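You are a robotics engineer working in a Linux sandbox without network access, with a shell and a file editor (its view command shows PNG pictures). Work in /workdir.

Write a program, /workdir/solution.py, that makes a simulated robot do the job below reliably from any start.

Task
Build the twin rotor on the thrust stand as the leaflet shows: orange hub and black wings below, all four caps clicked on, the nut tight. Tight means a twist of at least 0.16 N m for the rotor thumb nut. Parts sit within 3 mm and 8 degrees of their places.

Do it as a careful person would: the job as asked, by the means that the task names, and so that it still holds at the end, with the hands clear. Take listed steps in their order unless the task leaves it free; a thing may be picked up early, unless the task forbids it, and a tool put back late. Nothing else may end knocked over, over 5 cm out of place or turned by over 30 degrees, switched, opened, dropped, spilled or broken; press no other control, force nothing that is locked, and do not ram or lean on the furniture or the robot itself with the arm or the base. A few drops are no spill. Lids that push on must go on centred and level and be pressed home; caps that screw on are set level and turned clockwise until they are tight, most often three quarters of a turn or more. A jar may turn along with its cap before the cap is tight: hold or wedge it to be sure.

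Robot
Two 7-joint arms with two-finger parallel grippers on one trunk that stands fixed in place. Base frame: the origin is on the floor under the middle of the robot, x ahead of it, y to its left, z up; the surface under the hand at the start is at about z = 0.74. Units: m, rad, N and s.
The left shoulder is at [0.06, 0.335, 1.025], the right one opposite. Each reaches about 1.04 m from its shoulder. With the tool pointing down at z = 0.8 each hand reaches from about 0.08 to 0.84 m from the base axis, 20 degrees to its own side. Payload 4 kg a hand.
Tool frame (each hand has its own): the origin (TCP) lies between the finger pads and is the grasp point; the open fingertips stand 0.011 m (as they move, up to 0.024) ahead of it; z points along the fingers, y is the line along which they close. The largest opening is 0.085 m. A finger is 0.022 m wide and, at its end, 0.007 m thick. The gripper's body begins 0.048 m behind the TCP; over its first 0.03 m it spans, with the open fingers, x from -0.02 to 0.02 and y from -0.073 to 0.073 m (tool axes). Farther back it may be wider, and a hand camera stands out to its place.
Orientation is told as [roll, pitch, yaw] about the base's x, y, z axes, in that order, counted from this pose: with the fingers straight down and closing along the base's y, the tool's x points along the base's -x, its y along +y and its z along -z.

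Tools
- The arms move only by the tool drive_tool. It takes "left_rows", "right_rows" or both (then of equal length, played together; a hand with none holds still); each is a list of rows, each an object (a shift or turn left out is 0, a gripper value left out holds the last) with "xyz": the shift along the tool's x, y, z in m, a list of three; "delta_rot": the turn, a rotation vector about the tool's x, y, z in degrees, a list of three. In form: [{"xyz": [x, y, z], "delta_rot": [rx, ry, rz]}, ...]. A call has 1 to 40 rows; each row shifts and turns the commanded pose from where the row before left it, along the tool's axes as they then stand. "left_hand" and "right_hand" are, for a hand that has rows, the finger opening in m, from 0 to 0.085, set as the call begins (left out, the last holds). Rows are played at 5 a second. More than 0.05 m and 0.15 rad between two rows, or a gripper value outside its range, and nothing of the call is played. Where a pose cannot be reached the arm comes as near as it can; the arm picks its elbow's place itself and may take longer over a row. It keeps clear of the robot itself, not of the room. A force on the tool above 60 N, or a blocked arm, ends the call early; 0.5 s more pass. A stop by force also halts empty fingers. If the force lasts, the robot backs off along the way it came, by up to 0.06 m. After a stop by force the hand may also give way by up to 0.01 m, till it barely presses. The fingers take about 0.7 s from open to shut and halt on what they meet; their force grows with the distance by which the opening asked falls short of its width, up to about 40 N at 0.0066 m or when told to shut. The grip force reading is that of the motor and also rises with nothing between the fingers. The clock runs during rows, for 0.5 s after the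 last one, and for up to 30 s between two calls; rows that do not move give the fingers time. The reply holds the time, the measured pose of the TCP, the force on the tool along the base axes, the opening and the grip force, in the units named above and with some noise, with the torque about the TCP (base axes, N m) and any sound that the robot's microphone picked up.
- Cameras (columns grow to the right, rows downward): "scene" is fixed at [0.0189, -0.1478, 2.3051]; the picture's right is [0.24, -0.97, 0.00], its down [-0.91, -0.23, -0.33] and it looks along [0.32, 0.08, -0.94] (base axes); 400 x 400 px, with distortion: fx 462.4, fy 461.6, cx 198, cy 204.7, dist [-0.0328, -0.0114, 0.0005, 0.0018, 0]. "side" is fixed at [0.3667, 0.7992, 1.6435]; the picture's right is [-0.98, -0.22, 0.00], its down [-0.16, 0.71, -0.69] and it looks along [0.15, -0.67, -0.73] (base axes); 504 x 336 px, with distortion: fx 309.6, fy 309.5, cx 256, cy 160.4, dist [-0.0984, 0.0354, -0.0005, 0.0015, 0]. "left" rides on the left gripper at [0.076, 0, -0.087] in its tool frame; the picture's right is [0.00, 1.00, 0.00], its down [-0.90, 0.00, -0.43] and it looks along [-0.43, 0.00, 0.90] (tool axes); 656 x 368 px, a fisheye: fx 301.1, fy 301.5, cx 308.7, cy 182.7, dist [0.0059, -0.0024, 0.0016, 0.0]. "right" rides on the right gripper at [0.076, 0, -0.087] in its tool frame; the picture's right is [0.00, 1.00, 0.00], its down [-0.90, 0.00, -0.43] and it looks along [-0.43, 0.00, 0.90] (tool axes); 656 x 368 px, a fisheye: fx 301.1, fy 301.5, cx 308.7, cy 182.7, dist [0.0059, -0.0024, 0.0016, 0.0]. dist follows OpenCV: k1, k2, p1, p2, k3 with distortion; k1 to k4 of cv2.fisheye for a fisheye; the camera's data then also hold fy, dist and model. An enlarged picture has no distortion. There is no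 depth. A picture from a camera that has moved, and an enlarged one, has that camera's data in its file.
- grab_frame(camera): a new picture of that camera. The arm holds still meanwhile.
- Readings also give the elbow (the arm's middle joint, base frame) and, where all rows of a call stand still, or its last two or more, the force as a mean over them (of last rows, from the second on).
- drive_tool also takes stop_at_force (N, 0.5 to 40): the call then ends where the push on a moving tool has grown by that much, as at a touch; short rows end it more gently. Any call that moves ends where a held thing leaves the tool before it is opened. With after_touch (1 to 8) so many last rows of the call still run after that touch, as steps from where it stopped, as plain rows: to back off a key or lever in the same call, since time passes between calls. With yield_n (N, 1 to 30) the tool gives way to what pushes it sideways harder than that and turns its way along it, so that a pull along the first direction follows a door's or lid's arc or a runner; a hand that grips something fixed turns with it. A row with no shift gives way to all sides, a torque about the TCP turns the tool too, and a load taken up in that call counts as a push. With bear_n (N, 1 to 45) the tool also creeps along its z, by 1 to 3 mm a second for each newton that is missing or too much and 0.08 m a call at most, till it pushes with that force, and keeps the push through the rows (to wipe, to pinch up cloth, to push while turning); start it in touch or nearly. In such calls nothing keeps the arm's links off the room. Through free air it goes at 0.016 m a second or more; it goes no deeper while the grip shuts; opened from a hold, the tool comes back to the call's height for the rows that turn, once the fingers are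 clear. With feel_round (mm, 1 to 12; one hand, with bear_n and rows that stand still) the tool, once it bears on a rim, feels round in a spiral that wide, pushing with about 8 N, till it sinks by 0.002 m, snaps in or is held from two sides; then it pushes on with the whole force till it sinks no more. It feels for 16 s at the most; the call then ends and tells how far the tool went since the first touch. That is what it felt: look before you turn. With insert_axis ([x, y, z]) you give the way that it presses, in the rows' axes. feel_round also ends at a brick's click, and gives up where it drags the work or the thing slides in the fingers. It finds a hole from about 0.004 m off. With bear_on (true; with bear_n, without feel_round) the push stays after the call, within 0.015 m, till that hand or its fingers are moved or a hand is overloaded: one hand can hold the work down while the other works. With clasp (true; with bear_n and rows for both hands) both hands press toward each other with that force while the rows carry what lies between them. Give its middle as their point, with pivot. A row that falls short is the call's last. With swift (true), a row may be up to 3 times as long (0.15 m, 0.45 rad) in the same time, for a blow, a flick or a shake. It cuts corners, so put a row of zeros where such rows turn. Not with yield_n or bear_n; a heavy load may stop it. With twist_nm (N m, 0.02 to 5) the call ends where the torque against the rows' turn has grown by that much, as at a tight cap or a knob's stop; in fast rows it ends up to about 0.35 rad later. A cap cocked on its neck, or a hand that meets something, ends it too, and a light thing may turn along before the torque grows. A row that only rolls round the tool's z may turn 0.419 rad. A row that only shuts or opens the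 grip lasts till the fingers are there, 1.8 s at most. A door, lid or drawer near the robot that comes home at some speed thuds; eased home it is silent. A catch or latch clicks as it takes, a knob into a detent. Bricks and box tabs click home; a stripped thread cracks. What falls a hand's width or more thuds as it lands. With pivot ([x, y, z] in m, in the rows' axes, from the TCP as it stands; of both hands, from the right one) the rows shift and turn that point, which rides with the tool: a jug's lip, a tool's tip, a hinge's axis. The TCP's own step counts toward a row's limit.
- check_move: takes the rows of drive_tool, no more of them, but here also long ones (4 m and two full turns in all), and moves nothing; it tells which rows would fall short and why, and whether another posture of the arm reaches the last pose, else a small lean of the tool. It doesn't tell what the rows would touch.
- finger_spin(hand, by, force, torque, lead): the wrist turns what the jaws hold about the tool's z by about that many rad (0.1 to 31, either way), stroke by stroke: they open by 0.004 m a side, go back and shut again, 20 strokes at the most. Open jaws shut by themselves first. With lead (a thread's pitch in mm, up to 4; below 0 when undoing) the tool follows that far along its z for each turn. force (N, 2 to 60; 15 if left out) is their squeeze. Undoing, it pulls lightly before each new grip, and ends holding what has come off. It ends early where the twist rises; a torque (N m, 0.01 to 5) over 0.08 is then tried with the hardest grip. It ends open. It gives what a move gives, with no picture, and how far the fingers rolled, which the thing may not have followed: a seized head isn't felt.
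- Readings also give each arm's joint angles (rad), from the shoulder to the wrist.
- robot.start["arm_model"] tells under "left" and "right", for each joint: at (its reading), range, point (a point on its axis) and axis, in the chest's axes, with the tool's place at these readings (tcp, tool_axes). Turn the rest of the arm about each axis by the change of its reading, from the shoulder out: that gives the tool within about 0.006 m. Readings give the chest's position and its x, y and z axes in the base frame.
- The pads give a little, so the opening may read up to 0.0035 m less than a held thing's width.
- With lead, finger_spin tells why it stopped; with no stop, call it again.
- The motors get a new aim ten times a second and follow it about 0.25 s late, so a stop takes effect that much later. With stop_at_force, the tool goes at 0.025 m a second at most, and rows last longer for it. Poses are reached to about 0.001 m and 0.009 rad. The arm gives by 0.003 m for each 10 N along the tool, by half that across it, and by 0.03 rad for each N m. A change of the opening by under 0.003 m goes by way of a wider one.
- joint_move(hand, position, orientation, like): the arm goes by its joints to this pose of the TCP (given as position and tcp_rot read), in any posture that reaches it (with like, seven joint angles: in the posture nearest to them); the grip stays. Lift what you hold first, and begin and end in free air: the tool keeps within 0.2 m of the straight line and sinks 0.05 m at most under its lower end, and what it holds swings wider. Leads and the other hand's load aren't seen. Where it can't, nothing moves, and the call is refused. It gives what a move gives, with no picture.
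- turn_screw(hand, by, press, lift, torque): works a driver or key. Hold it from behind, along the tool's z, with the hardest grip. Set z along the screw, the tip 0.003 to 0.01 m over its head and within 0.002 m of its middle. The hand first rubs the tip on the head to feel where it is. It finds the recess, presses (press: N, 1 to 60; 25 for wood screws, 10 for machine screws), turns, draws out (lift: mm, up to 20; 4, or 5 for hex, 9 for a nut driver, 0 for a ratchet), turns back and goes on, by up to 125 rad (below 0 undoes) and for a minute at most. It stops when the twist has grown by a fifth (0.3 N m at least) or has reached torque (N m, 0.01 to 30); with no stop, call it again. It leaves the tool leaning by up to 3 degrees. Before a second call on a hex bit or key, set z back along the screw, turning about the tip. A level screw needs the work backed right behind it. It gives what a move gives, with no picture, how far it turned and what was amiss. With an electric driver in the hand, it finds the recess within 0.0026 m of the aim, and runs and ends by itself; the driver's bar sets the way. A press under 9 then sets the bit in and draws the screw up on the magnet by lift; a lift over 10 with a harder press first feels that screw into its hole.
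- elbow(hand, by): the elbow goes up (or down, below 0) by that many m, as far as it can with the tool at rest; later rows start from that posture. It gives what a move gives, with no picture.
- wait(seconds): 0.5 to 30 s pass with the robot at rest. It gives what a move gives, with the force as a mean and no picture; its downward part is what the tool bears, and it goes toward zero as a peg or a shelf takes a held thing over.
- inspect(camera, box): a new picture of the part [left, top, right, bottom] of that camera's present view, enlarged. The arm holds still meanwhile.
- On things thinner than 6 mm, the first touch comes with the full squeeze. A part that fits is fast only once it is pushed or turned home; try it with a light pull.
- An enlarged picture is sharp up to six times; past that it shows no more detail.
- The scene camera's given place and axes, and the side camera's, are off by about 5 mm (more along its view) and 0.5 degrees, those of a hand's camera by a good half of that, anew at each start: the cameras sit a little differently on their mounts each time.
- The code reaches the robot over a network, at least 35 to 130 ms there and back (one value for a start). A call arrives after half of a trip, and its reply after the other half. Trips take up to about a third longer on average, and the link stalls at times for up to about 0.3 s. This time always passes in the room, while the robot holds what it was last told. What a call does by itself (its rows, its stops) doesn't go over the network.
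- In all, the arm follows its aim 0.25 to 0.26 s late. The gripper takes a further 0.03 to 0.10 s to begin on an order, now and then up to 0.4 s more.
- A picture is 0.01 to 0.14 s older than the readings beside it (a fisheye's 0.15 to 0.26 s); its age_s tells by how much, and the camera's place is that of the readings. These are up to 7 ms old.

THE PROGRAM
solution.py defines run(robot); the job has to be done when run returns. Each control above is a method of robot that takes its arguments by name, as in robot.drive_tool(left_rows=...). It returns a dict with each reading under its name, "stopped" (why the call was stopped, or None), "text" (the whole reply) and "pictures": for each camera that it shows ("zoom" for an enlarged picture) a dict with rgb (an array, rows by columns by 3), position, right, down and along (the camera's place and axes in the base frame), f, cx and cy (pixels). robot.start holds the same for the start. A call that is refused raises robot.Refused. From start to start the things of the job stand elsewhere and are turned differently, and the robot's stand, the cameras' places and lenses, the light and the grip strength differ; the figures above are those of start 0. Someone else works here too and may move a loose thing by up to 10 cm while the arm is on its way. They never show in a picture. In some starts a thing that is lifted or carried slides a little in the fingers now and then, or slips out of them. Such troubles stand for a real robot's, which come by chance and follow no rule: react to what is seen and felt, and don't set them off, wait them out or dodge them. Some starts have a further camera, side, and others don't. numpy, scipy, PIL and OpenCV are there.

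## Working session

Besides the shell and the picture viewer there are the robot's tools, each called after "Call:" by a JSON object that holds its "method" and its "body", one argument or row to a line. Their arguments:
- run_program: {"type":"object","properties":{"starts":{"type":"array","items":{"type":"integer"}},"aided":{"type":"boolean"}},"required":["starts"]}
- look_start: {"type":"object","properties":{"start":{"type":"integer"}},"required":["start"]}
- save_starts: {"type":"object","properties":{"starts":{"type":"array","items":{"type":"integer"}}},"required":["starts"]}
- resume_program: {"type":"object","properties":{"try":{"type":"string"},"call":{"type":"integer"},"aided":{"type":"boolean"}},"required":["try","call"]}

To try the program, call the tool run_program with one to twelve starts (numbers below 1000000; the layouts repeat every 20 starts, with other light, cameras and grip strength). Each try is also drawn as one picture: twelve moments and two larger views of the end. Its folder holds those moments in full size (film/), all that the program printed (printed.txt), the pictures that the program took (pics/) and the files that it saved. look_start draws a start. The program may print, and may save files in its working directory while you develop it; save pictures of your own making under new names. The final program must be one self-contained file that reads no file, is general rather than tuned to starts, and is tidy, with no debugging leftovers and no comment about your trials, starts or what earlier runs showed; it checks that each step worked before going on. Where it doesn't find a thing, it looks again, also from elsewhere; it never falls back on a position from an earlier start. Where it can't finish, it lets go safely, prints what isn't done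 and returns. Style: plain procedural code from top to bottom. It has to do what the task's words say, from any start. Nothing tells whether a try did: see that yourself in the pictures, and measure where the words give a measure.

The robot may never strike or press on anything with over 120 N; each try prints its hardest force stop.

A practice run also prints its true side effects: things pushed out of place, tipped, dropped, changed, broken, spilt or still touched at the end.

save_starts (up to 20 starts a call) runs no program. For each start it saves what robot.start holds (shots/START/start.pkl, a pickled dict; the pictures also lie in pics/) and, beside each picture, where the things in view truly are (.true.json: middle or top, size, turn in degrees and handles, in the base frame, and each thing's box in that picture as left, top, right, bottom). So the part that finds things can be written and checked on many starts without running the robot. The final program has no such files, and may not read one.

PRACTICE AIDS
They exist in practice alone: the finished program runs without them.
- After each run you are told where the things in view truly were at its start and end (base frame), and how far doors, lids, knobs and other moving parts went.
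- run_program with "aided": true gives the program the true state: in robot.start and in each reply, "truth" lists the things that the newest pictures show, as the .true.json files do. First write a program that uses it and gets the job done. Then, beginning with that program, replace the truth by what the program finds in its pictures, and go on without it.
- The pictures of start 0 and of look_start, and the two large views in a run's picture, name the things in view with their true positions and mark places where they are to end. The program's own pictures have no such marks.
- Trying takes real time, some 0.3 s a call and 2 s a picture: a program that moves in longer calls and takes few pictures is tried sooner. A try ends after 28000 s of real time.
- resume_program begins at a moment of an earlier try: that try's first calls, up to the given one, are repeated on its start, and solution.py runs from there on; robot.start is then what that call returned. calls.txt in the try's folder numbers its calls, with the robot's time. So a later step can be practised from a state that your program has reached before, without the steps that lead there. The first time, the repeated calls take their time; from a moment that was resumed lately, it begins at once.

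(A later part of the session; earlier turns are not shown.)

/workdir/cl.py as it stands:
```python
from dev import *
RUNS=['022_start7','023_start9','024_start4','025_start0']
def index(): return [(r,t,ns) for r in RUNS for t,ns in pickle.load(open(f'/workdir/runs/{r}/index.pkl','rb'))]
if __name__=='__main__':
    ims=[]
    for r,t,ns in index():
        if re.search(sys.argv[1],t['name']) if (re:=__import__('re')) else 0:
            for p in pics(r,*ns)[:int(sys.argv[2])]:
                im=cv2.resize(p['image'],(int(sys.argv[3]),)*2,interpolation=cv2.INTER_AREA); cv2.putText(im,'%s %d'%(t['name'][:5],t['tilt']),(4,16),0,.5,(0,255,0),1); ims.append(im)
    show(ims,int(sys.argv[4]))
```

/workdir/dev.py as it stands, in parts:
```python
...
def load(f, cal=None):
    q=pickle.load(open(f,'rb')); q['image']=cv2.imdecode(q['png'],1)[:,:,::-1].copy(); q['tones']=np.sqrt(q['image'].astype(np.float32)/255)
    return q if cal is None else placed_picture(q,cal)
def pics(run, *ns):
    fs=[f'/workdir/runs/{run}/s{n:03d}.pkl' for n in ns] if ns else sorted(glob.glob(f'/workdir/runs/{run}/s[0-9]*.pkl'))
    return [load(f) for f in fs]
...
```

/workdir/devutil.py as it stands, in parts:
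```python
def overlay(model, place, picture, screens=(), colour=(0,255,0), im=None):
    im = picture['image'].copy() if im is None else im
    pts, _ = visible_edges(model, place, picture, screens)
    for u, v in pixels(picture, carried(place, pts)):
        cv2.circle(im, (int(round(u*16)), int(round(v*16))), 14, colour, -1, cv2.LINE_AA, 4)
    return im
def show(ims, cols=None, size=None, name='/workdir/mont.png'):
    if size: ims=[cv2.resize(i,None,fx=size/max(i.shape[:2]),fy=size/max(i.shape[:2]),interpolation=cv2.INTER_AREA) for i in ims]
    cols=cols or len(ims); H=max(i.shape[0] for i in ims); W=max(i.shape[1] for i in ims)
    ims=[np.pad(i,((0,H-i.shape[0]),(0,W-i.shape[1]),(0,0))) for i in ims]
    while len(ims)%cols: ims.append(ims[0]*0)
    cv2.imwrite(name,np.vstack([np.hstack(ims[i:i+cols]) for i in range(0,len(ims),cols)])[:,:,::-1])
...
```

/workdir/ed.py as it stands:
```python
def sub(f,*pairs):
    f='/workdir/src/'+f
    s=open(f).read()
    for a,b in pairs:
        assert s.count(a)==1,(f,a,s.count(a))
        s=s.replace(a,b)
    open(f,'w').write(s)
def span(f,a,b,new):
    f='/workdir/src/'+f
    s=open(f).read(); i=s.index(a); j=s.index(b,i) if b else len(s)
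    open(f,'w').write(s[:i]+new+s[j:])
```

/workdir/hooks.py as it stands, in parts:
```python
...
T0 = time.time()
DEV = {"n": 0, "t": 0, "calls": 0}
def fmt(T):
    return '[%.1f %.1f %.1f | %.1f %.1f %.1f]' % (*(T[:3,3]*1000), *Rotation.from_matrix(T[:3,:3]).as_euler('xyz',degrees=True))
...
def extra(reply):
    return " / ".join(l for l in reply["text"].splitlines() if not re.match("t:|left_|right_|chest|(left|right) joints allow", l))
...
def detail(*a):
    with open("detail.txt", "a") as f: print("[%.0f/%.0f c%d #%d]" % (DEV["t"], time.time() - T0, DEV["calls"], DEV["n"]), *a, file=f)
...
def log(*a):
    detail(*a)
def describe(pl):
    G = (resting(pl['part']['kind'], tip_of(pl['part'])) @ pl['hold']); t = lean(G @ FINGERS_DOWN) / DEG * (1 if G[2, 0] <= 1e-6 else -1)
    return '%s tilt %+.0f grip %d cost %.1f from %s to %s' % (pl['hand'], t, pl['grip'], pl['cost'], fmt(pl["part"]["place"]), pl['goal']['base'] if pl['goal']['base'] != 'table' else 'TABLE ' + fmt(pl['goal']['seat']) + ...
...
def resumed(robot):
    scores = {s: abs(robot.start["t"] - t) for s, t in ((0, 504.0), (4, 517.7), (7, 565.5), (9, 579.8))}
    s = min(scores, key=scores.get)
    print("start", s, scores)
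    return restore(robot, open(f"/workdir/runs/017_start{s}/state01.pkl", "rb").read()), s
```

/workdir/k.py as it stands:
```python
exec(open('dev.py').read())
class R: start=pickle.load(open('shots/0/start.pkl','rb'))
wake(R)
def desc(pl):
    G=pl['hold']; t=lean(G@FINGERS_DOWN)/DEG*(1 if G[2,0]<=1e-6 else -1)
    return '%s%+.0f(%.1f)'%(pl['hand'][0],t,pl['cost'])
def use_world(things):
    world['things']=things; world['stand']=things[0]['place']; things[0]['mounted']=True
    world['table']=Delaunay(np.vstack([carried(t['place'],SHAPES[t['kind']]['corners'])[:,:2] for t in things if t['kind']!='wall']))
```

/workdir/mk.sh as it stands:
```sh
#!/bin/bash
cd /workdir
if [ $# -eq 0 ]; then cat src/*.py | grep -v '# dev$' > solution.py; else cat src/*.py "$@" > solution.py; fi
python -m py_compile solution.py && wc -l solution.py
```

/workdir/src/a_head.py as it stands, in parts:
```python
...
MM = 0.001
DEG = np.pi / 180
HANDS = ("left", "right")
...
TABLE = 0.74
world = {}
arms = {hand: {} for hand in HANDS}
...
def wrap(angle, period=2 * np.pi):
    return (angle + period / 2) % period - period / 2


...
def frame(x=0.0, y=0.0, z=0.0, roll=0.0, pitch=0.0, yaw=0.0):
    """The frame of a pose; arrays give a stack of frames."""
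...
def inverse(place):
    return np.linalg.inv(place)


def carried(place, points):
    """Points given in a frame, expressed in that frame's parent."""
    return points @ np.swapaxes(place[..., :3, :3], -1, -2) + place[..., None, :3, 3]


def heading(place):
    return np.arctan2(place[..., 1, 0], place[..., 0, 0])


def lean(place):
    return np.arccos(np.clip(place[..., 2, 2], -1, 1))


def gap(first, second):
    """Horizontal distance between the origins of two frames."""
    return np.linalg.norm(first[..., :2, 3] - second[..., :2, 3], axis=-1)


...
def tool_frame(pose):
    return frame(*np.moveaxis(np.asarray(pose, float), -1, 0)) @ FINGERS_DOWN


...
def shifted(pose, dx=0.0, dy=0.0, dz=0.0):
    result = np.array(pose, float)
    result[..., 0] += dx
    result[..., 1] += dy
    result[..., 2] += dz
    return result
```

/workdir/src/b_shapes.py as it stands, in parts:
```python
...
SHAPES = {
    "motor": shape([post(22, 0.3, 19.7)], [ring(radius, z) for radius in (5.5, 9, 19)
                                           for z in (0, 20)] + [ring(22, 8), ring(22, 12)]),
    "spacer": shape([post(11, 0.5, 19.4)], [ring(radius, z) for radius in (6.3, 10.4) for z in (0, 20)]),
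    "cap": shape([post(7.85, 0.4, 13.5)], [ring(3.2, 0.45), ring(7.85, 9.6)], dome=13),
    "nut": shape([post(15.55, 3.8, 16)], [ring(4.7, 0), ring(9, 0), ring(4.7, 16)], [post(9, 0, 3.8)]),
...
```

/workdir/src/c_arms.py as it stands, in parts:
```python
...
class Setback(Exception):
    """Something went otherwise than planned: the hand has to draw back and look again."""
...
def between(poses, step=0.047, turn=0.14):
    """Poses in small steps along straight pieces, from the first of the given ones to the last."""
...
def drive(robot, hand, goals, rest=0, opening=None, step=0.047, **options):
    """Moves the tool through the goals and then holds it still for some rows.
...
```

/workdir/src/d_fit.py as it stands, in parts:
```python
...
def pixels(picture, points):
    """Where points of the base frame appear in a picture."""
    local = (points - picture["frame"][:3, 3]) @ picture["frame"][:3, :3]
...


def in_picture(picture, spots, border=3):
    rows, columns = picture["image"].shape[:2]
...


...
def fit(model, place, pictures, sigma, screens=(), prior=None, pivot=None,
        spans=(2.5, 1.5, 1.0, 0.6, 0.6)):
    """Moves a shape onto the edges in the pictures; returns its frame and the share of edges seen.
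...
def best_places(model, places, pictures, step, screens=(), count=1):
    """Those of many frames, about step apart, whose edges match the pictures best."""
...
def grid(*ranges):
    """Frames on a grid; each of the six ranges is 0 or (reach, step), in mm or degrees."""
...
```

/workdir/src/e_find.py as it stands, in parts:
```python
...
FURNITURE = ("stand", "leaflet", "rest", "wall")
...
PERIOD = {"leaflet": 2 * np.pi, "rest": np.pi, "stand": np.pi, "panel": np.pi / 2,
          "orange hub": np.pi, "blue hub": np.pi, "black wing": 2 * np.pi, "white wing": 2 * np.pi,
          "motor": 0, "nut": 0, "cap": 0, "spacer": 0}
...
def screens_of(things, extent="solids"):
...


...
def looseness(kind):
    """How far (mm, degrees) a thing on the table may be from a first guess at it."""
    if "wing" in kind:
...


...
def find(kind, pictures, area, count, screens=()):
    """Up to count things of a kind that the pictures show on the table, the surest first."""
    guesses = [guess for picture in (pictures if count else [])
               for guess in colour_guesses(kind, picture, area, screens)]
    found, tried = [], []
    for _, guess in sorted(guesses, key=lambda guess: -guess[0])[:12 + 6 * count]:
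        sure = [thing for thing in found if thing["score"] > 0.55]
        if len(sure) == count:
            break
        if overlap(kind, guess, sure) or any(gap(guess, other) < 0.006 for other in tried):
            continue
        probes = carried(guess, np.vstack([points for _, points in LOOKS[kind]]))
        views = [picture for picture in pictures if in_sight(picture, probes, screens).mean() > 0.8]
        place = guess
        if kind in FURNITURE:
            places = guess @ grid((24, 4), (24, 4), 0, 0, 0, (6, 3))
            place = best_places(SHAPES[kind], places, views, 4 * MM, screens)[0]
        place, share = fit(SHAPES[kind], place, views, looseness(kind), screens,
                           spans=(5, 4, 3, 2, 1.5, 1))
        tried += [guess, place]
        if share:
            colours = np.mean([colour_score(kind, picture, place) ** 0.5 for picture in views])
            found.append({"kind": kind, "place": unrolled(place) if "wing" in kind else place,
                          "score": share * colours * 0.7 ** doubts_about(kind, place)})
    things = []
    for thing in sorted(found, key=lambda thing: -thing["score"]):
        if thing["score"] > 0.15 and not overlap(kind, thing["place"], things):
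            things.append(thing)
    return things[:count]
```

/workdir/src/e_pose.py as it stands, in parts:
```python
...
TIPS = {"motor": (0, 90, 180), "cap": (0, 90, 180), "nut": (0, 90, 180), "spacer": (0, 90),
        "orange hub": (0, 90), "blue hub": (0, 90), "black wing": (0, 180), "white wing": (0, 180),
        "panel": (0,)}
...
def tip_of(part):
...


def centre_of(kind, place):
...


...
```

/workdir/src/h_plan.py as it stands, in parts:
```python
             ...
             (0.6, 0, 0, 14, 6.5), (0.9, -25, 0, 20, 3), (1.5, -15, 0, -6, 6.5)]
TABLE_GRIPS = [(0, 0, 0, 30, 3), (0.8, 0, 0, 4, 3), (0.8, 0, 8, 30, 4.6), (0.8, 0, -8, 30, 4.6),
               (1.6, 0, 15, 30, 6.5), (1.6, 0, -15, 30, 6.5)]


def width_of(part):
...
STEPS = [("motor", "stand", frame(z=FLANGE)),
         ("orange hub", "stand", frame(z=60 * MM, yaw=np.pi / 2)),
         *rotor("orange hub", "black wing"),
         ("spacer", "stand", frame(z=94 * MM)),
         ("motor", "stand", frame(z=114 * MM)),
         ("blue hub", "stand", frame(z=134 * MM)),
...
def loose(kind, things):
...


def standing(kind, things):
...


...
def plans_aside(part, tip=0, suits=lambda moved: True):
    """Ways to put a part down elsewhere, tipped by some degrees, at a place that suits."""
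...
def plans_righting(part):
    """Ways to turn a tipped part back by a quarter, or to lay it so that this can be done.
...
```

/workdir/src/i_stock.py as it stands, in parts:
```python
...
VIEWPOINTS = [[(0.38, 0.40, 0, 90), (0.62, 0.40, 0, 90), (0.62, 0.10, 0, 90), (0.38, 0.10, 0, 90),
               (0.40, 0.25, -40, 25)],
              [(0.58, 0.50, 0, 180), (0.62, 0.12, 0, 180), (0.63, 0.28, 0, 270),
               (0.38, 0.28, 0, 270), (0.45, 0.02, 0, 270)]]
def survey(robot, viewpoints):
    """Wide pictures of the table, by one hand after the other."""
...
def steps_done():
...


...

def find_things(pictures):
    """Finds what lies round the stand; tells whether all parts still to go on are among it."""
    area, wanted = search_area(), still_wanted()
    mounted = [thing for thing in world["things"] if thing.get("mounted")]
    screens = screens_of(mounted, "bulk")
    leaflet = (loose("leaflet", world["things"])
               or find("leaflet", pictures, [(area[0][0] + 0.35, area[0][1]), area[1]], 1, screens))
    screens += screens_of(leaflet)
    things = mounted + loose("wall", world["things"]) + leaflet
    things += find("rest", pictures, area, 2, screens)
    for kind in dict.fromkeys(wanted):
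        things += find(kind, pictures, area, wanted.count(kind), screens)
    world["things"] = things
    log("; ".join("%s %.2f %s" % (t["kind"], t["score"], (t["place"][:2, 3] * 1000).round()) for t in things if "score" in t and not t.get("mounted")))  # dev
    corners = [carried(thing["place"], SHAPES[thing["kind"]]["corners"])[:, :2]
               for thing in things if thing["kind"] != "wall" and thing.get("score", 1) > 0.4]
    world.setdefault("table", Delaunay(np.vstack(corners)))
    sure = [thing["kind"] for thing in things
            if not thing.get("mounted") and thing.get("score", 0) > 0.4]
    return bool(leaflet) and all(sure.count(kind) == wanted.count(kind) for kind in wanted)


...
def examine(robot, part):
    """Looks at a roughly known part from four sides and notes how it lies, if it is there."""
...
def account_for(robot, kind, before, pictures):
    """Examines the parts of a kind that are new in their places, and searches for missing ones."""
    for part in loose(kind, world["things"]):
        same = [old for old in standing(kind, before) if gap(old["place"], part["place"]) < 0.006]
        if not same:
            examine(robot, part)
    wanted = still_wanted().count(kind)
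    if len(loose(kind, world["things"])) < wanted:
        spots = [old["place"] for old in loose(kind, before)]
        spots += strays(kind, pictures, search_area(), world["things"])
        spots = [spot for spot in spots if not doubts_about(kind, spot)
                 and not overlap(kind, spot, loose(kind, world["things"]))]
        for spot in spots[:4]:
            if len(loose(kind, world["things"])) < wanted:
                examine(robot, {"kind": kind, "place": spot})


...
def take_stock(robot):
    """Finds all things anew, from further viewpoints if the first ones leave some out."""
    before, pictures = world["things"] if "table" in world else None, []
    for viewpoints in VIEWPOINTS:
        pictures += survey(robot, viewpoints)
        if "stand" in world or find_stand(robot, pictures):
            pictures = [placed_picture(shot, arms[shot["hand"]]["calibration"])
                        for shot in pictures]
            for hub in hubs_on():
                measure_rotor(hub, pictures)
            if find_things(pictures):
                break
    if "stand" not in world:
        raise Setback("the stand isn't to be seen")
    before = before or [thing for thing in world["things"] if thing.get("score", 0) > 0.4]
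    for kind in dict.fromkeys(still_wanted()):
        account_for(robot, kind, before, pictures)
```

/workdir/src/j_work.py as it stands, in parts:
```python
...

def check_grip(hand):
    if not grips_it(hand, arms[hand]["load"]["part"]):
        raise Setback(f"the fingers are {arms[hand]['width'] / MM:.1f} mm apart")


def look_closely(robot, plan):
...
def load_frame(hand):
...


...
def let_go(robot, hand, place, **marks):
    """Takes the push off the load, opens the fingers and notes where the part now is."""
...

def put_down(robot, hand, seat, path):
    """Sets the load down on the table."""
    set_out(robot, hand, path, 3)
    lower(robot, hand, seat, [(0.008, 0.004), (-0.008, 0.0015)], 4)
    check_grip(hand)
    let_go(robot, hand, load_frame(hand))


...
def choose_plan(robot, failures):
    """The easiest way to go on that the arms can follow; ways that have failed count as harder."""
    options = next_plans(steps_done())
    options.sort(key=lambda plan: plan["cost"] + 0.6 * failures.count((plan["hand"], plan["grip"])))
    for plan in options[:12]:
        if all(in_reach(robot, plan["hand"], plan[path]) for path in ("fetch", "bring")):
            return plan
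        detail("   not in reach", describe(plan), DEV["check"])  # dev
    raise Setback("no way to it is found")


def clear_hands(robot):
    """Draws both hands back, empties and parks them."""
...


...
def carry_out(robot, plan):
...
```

```bash
cd /workdir; cp -r src old/src_026; python - <<'EOF'
from ed import *
sub('h_plan.py',('''TABLE_GRIPS = [(0, 0, 0, 30, 3), (0.8, 0, 0, 4, 3), (0.8, 0, 8, 30, 4.6), (0.8, 0, -8, 30, 4.6),
               (1.6, 0, 15, 30, 6.5), (1.6, 0, -15, 30, 6.5)]
''','''TABLE_GRIPS = [(0, 0, 0, 30, 3), (0.8, 0, 0, 4, 3), (0.8, 0, 8, 30, 4.6), (0.8, 0, -8, 30, 4.6),
               (1.2, 0, 0, 0.5, 3), (1.6, 0, 15, 30, 6.5), (1.6, 0, -15, 30, 6.5),
               (2.0, 0, 0, -2.5, 3)]
'''))
sub('e_find.py',('''        place = guess
        if kind in FURNITURE:
            places = guess @ grid((24, 4), (24, 4), 0, 0, 0, (6, 3))
            place = best_places(SHAPES[kind], places, views, 4 * MM, screens)[0]
        place, share = fit(SHAPES[kind], place, views, looseness(kind), screens,
                           spans=(5, 4, 3, 2, 1.5, 1))
''','''        start = guess
        if kind in FURNITURE:
            places = guess @ grid((24, 4), (24, 4), 0, 0, 0, (6, 3))
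            start = best_places(SHAPES[kind], places, views, 4 * MM, screens)[0]
        for sigma in (looseness(kind), [5, 5, 0.05, 8, 2, 5]):
            place, share = fit(SHAPES[kind], start, views, sigma, screens,
                               spans=(5, 4, 3, 2, 1.5, 1))
            if place[2, 3] > TABLE - 0.003:
                break
'''))
EOF
cat > wf.py <<'EOF'
exec(open('k.py').read())
W,A,_,_=pickle.load(open('runs/026_start7/state02.pkl','rb'))
world.update(W)
for h in HANDS: arms[h].update(A[h])
screens=screens_of([t for t in world['things'] if t['kind']=='stand'],'bulk')+screens_of(loose('leaflet',world['things']))
for first in (51,154,192,230):
  P=pics('026_start7',*range(first,first+20))
  for n in (10,20):
    for t in find('black wing',P[:n],[(.45,.6),(-.1,.15)],1,screens): print(first,n,fmt(t['place']),'%.2f'%t['score'])
part=[p for p in loose('black wing',world['things']) if p['place'][1,3]<0.2][0]
part['place']=t['place']
o=plans_aside(part); print([(desc(p),p['grip']) for p in o])
P=pics('026_start7',*range(51,71))
ims=[]
for p in P:
    c=pixels(p,np.array([[.324,-.320,.75]]))[0]
    if in_picture(p,c,20):
        im=overlay(SHAPES['motor'],frame(.324,-.3198,.74),p) if 0 else p['image']
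        x,y=c.astype(int); ims.append(cv2.resize(np.pad(im,((70,70),(70,70),(0,0)))[y:y+140,x:x+140],None,fx=2,fy=2))
show(ims,5)
EOF
python wf.py
```

```text
51 10 [522.8 99.9 739.8 | 0.0 0.9 -88.2] 0.56
51 20 [520.2 99.9 739.8 | 0.0 1.1 -86.9] 0.64
154 10 [522.1 100.3 739.8 | 0.0 1.0 -87.7] 0.62
154 20 [519.0 99.9 739.9 | 0.0 1.4 -86.3] 0.69
192 10 [523.5 100.1 739.8 | 0.0 1.2 -88.4] 0.53
192 20 [521.1 100.0 739.8 | 0.0 1.3 -87.4] 0.61
230 10 [518.2 99.9 742.0 | 0.0 2.2 -85.6] 0.90
230 20 [520.9 100.0 739.8 | 0.0 1.3 -87.2] 0.60
[('l+0(4.2)', 24), ('l+0(4.3)', 10), ('l+0(4.3)', 27), ('l+0(4.3)', 13)]
```

View /workdir/mont.png

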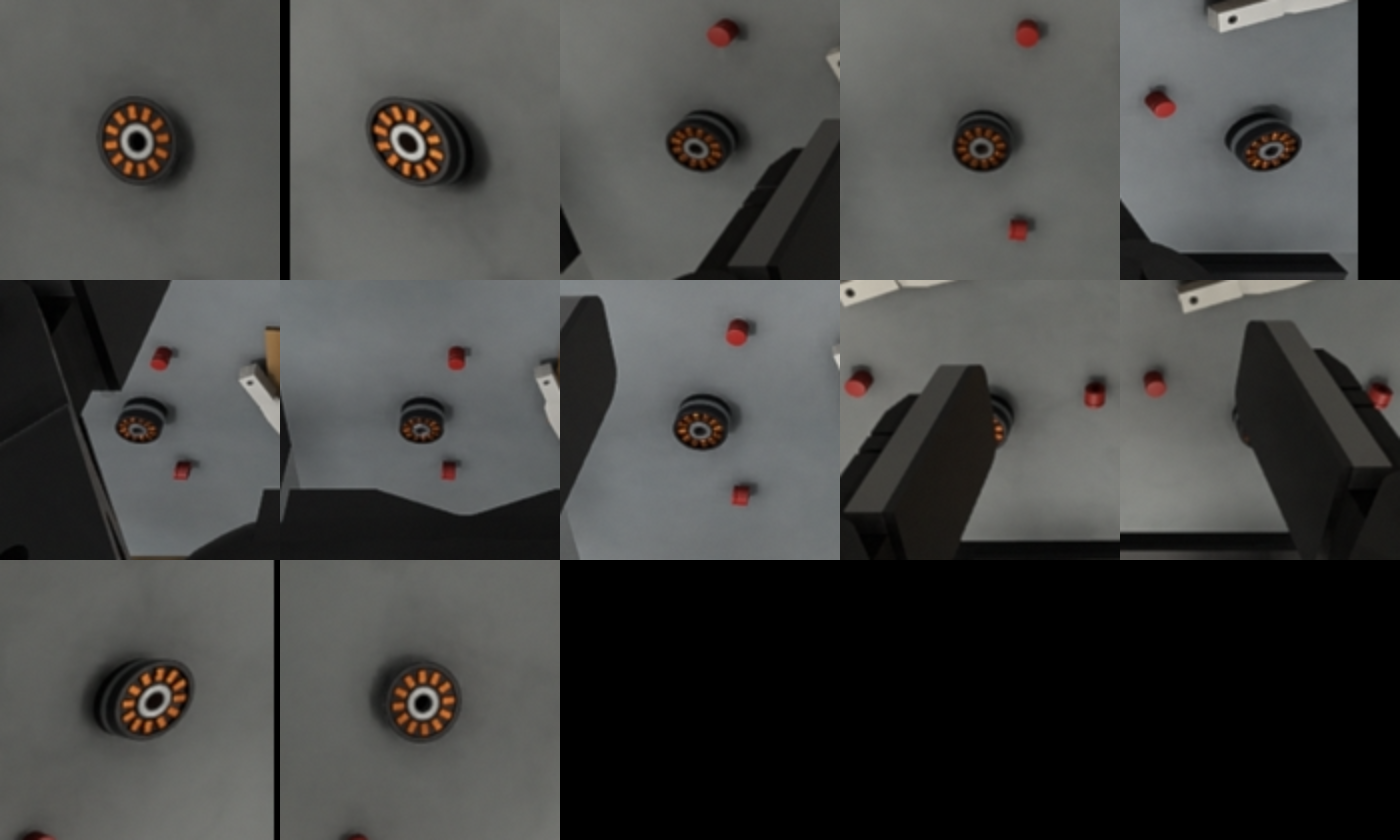

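```bash
cd /workdir; python - <<'EOF'
from ed import *
sub('i_stock.py',('''def find_things(pictures):
    """Finds what lies round the stand; tells whether all parts still to go on are among it."""
''','''def known_before(part, before):
    """The earlier record of a part that hasn't moved since, or else None."""
    kind = part["kind"]
    for old in loose(kind, before):
        if np.linalg.norm((centre_of(kind, old["place"]) - centre_of(kind, part["place"]))[:2]) < 0.006:
            turn = wrap(heading(old["place"]) - heading(part["place"]), PERIOD[kind] or DEG)
            return old if abs(turn) < 8 * DEG else None
    return None


def find_things(pictures, before):
    """Finds what lies round the stand; tells whether all parts still to go on are among it."""
'''),
('''    sure = [thing["kind"] for thing in things
            if not thing.get("mounted") and thing.get("score", 0) > 0.4]
''','''    sure = [thing["kind"] for thing in things if thing["kind"] in TIPS and not thing.get("mounted")
            and (thing["score"] > 0.4 or known_before(thing, before))]
'''),
('''        same = [old for old in standing(kind, before) if gap(old["place"], part["place"]) < 0.006]
        if not same:
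            examine(robot, part)
''','''        if old := known_before(part, before):
            part["place"] = old["place"]
        else:
            examine(robot, part)
'''),
('''    before, pictures = world["things"] if "table" in world else None, []
''','''    before, pictures = world["things"] if "table" in world else [], []
'''),
('''            if find_things(pictures):''','''            if find_things(pictures, before):'''))
sub('j_work.py',('''    check_grip(hand)
    let_go(robot, hand, load_frame(hand))
''','''    check_grip(hand)
    if "wing" in arms[hand]["load"]["part"]["kind"] and 30 * DEG < lean(seat) < 60 * DEG:
        lay_flat(robot, hand)
    let_go(robot, hand, load_frame(hand))
'''),
('''def put_down(robot, hand, seat, path):''','''def lay_flat(robot, hand):
    """Lowers the root of a wing that stands on its tip; it swivels between the loosened fingers."""
    arm, shares = arms[hand], np.linspace(0, 1, 25)[1:]
    tip, pads = load_frame(hand) @ frame(0.15, 0, 0.006), np.array([[0.014, 0, 0.003]])
    wings = tip @ frame(pitch=shares * (7 * DEG - lean(tip))) @ inverse(tip) @ load_frame(hand)
    poses = np.tile(arm["aim"], (len(shares), 1))
    poses[:, 3:5] *= 1 - shares[:, None]
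    poses[:, :3] += (carried(wings, pads)
                     - carried(tool_frame(poses) @ arm["load"]["held"], pads))[:, 0]
    reply = drive(robot, hand, poses, rest=1, opening=arm["width"] - 0.002, stop_at_force=8)
    detail("   laid flat", arm["force"], arm["width"], DEV["reply"][hand + "_grip_force"], extra(reply))  # dev
    arm["load"]["held"] = inverse(arm["tool"]) @ wings[-1]
    arm["way"] = between([shifted(arm["aim"], dz=0.15), arm["aim"]], 0.012)


def put_down(robot, hand, seat, path):'''),
('''    raise Setback("no way to it is found")
''','''    doubtful = loose(STEPS[steps_done()][0], world["things"])
    world["things"] = [thing for thing in world["things"] if not any(thing is part for part in doubtful)]
    raise Setback("no way to it is found")
'''))
EOF
cat > stress.py <<'EOF'

def run(robot):
    robot, s = resumed(robot)
    world["doubts"] = []
    try:
        pictures = survey(robot, VIEWPOINTS[0])
        find_things(pictures, [])
        for part in loose("black wing", world["things"]) + loose("white wing", world["things"]):
            examine(robot, part)
        for _ in range(7):
            tipped = [t for t in world["things"] if "wing" in t["kind"] and tip_of(t)]
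            options = sorted((o for t in tipped[:2] for o in plans_righting(t)[:1]), key=lambda o: o["cost"] + 10 * (o["goal"]["tip"] == 180))
            if not options: break
            log(describe(options[0]))
            try:
                carry_out(robot, options[0])
            except Setback as e:
                log("SETBACK", e); clear_hands(robot)
    finally:
        print("steps %d" % steps_done(), "sim %.0f s, real %.0f s, %d pictures" % (DEV["t"], time.time() - T0, DEV["n"]))
EOF
./mk.sh hooks.py stress.py
```

```text
2273 solution.py
```

Call:
{"method": "resume_program", "body": {
  "try": "017_start9",
  "call": 225
}}

```text
start 9: the program ran to its end; ended at 1288 s after 204 calls; force stops 0; side effects: rt cap low0 is still touched; picture: runs/027_start9/film.png
truly, at the start (base frame, m): ring motor middle [0.47, 0.269, 0.75], turned -113.0 degrees; orange rotor hub middle [0.428, 0.439, 0.757], turned -122.0 degrees; black rotor wing middle [0.56, 0.333, 0.751], turned 111.0 degrees; black rotor wing middle [0.579, 0.534, 0.744], turned 119.0 degrees; spacer sleeve middle [0.624, 0.088, 0.75], turned -147.0 degrees; ring motor middle [0.454, -0.245, 0.75], turned 100.0 degrees; blue rotor hub middle [0.543, -0.048, 0.757], turned -133.0 degrees; white rotor wing middle [0.384, 0.051, 0.744], turned 148.0 degrees; white rotor wing middle [0.382, 0.225, 0.744], turned 107.0 degrees; solar panel middle [0.76, 0.088, 0.748], turned 158.0 degrees; pin cap middle [0.345, 0.342, 0.747], turned 175.0 degrees; pin cap middle [0.734, 0.235, 0.747], turned 68.0 degrees; pin cap middle [0.451, -0.083, 0.747], turned -57.0 degrees; pin cap middle [0.491, -0.116, 0.747], turned 171.0 degrees; rotor thumb nut middle [0.706, -0.106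, 0.748], turned -72.0 degrees; wing rest middle [0.585, -0.205, 0.745], turned -90.0 degrees
truly, at the end (base frame, m): ring motor middle [0.452, 0.514, 0.75], turned 117.0 degrees; orange rotor hub middle [0.503, 0.483, 0.751], turned 59.0 degrees; black rotor wing middle [0.47, 0.278, 0.744], turned -89.0 degrees; black rotor wing middle [0.711, -0.063, 0.744], turned -90.0 degrees; spacer sleeve middle [0.623, 0.088, 0.75], turned -137.0 degrees; ring motor middle [0.443, -0.266, 0.75], turned 94.0 degrees; blue rotor hub middle [0.532, -0.056, 0.757], turned -125.0 degrees; white rotor wing middle [0.386, 0.073, 0.744], turned 125.0 degrees; white rotor wing middle [0.35, 0.314, 0.744], turned -89.0 degrees; solar panel middle [0.777, 0.083, 0.748], turned 152.0 degrees; pin cap middle [0.084, 0.05, 0.148], turned 123.0 degrees; pin cap middle [0.712, 0.621, 0.747], turned -44.0 degrees; pin cap middle [0.417, -0.009, 0.748], turned -39.0 degrees; pin cap middle [0.485, -0.124, 0.748], turned -166.0 degrees; rotor thumb nut middle [0.565, -0.047, 0.756], turned -148.0 degrees; wing rest middle [0.595, 0.33, 0.745], turned 111.0 degrees
start 9 {0: 73.89999999999998, 4: 60.19999999999993, 7: 12.399999999999977, 9: 1.8999999999999773}
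steps 0 sim 1288 s, real 1576 s, 112 pictures
```

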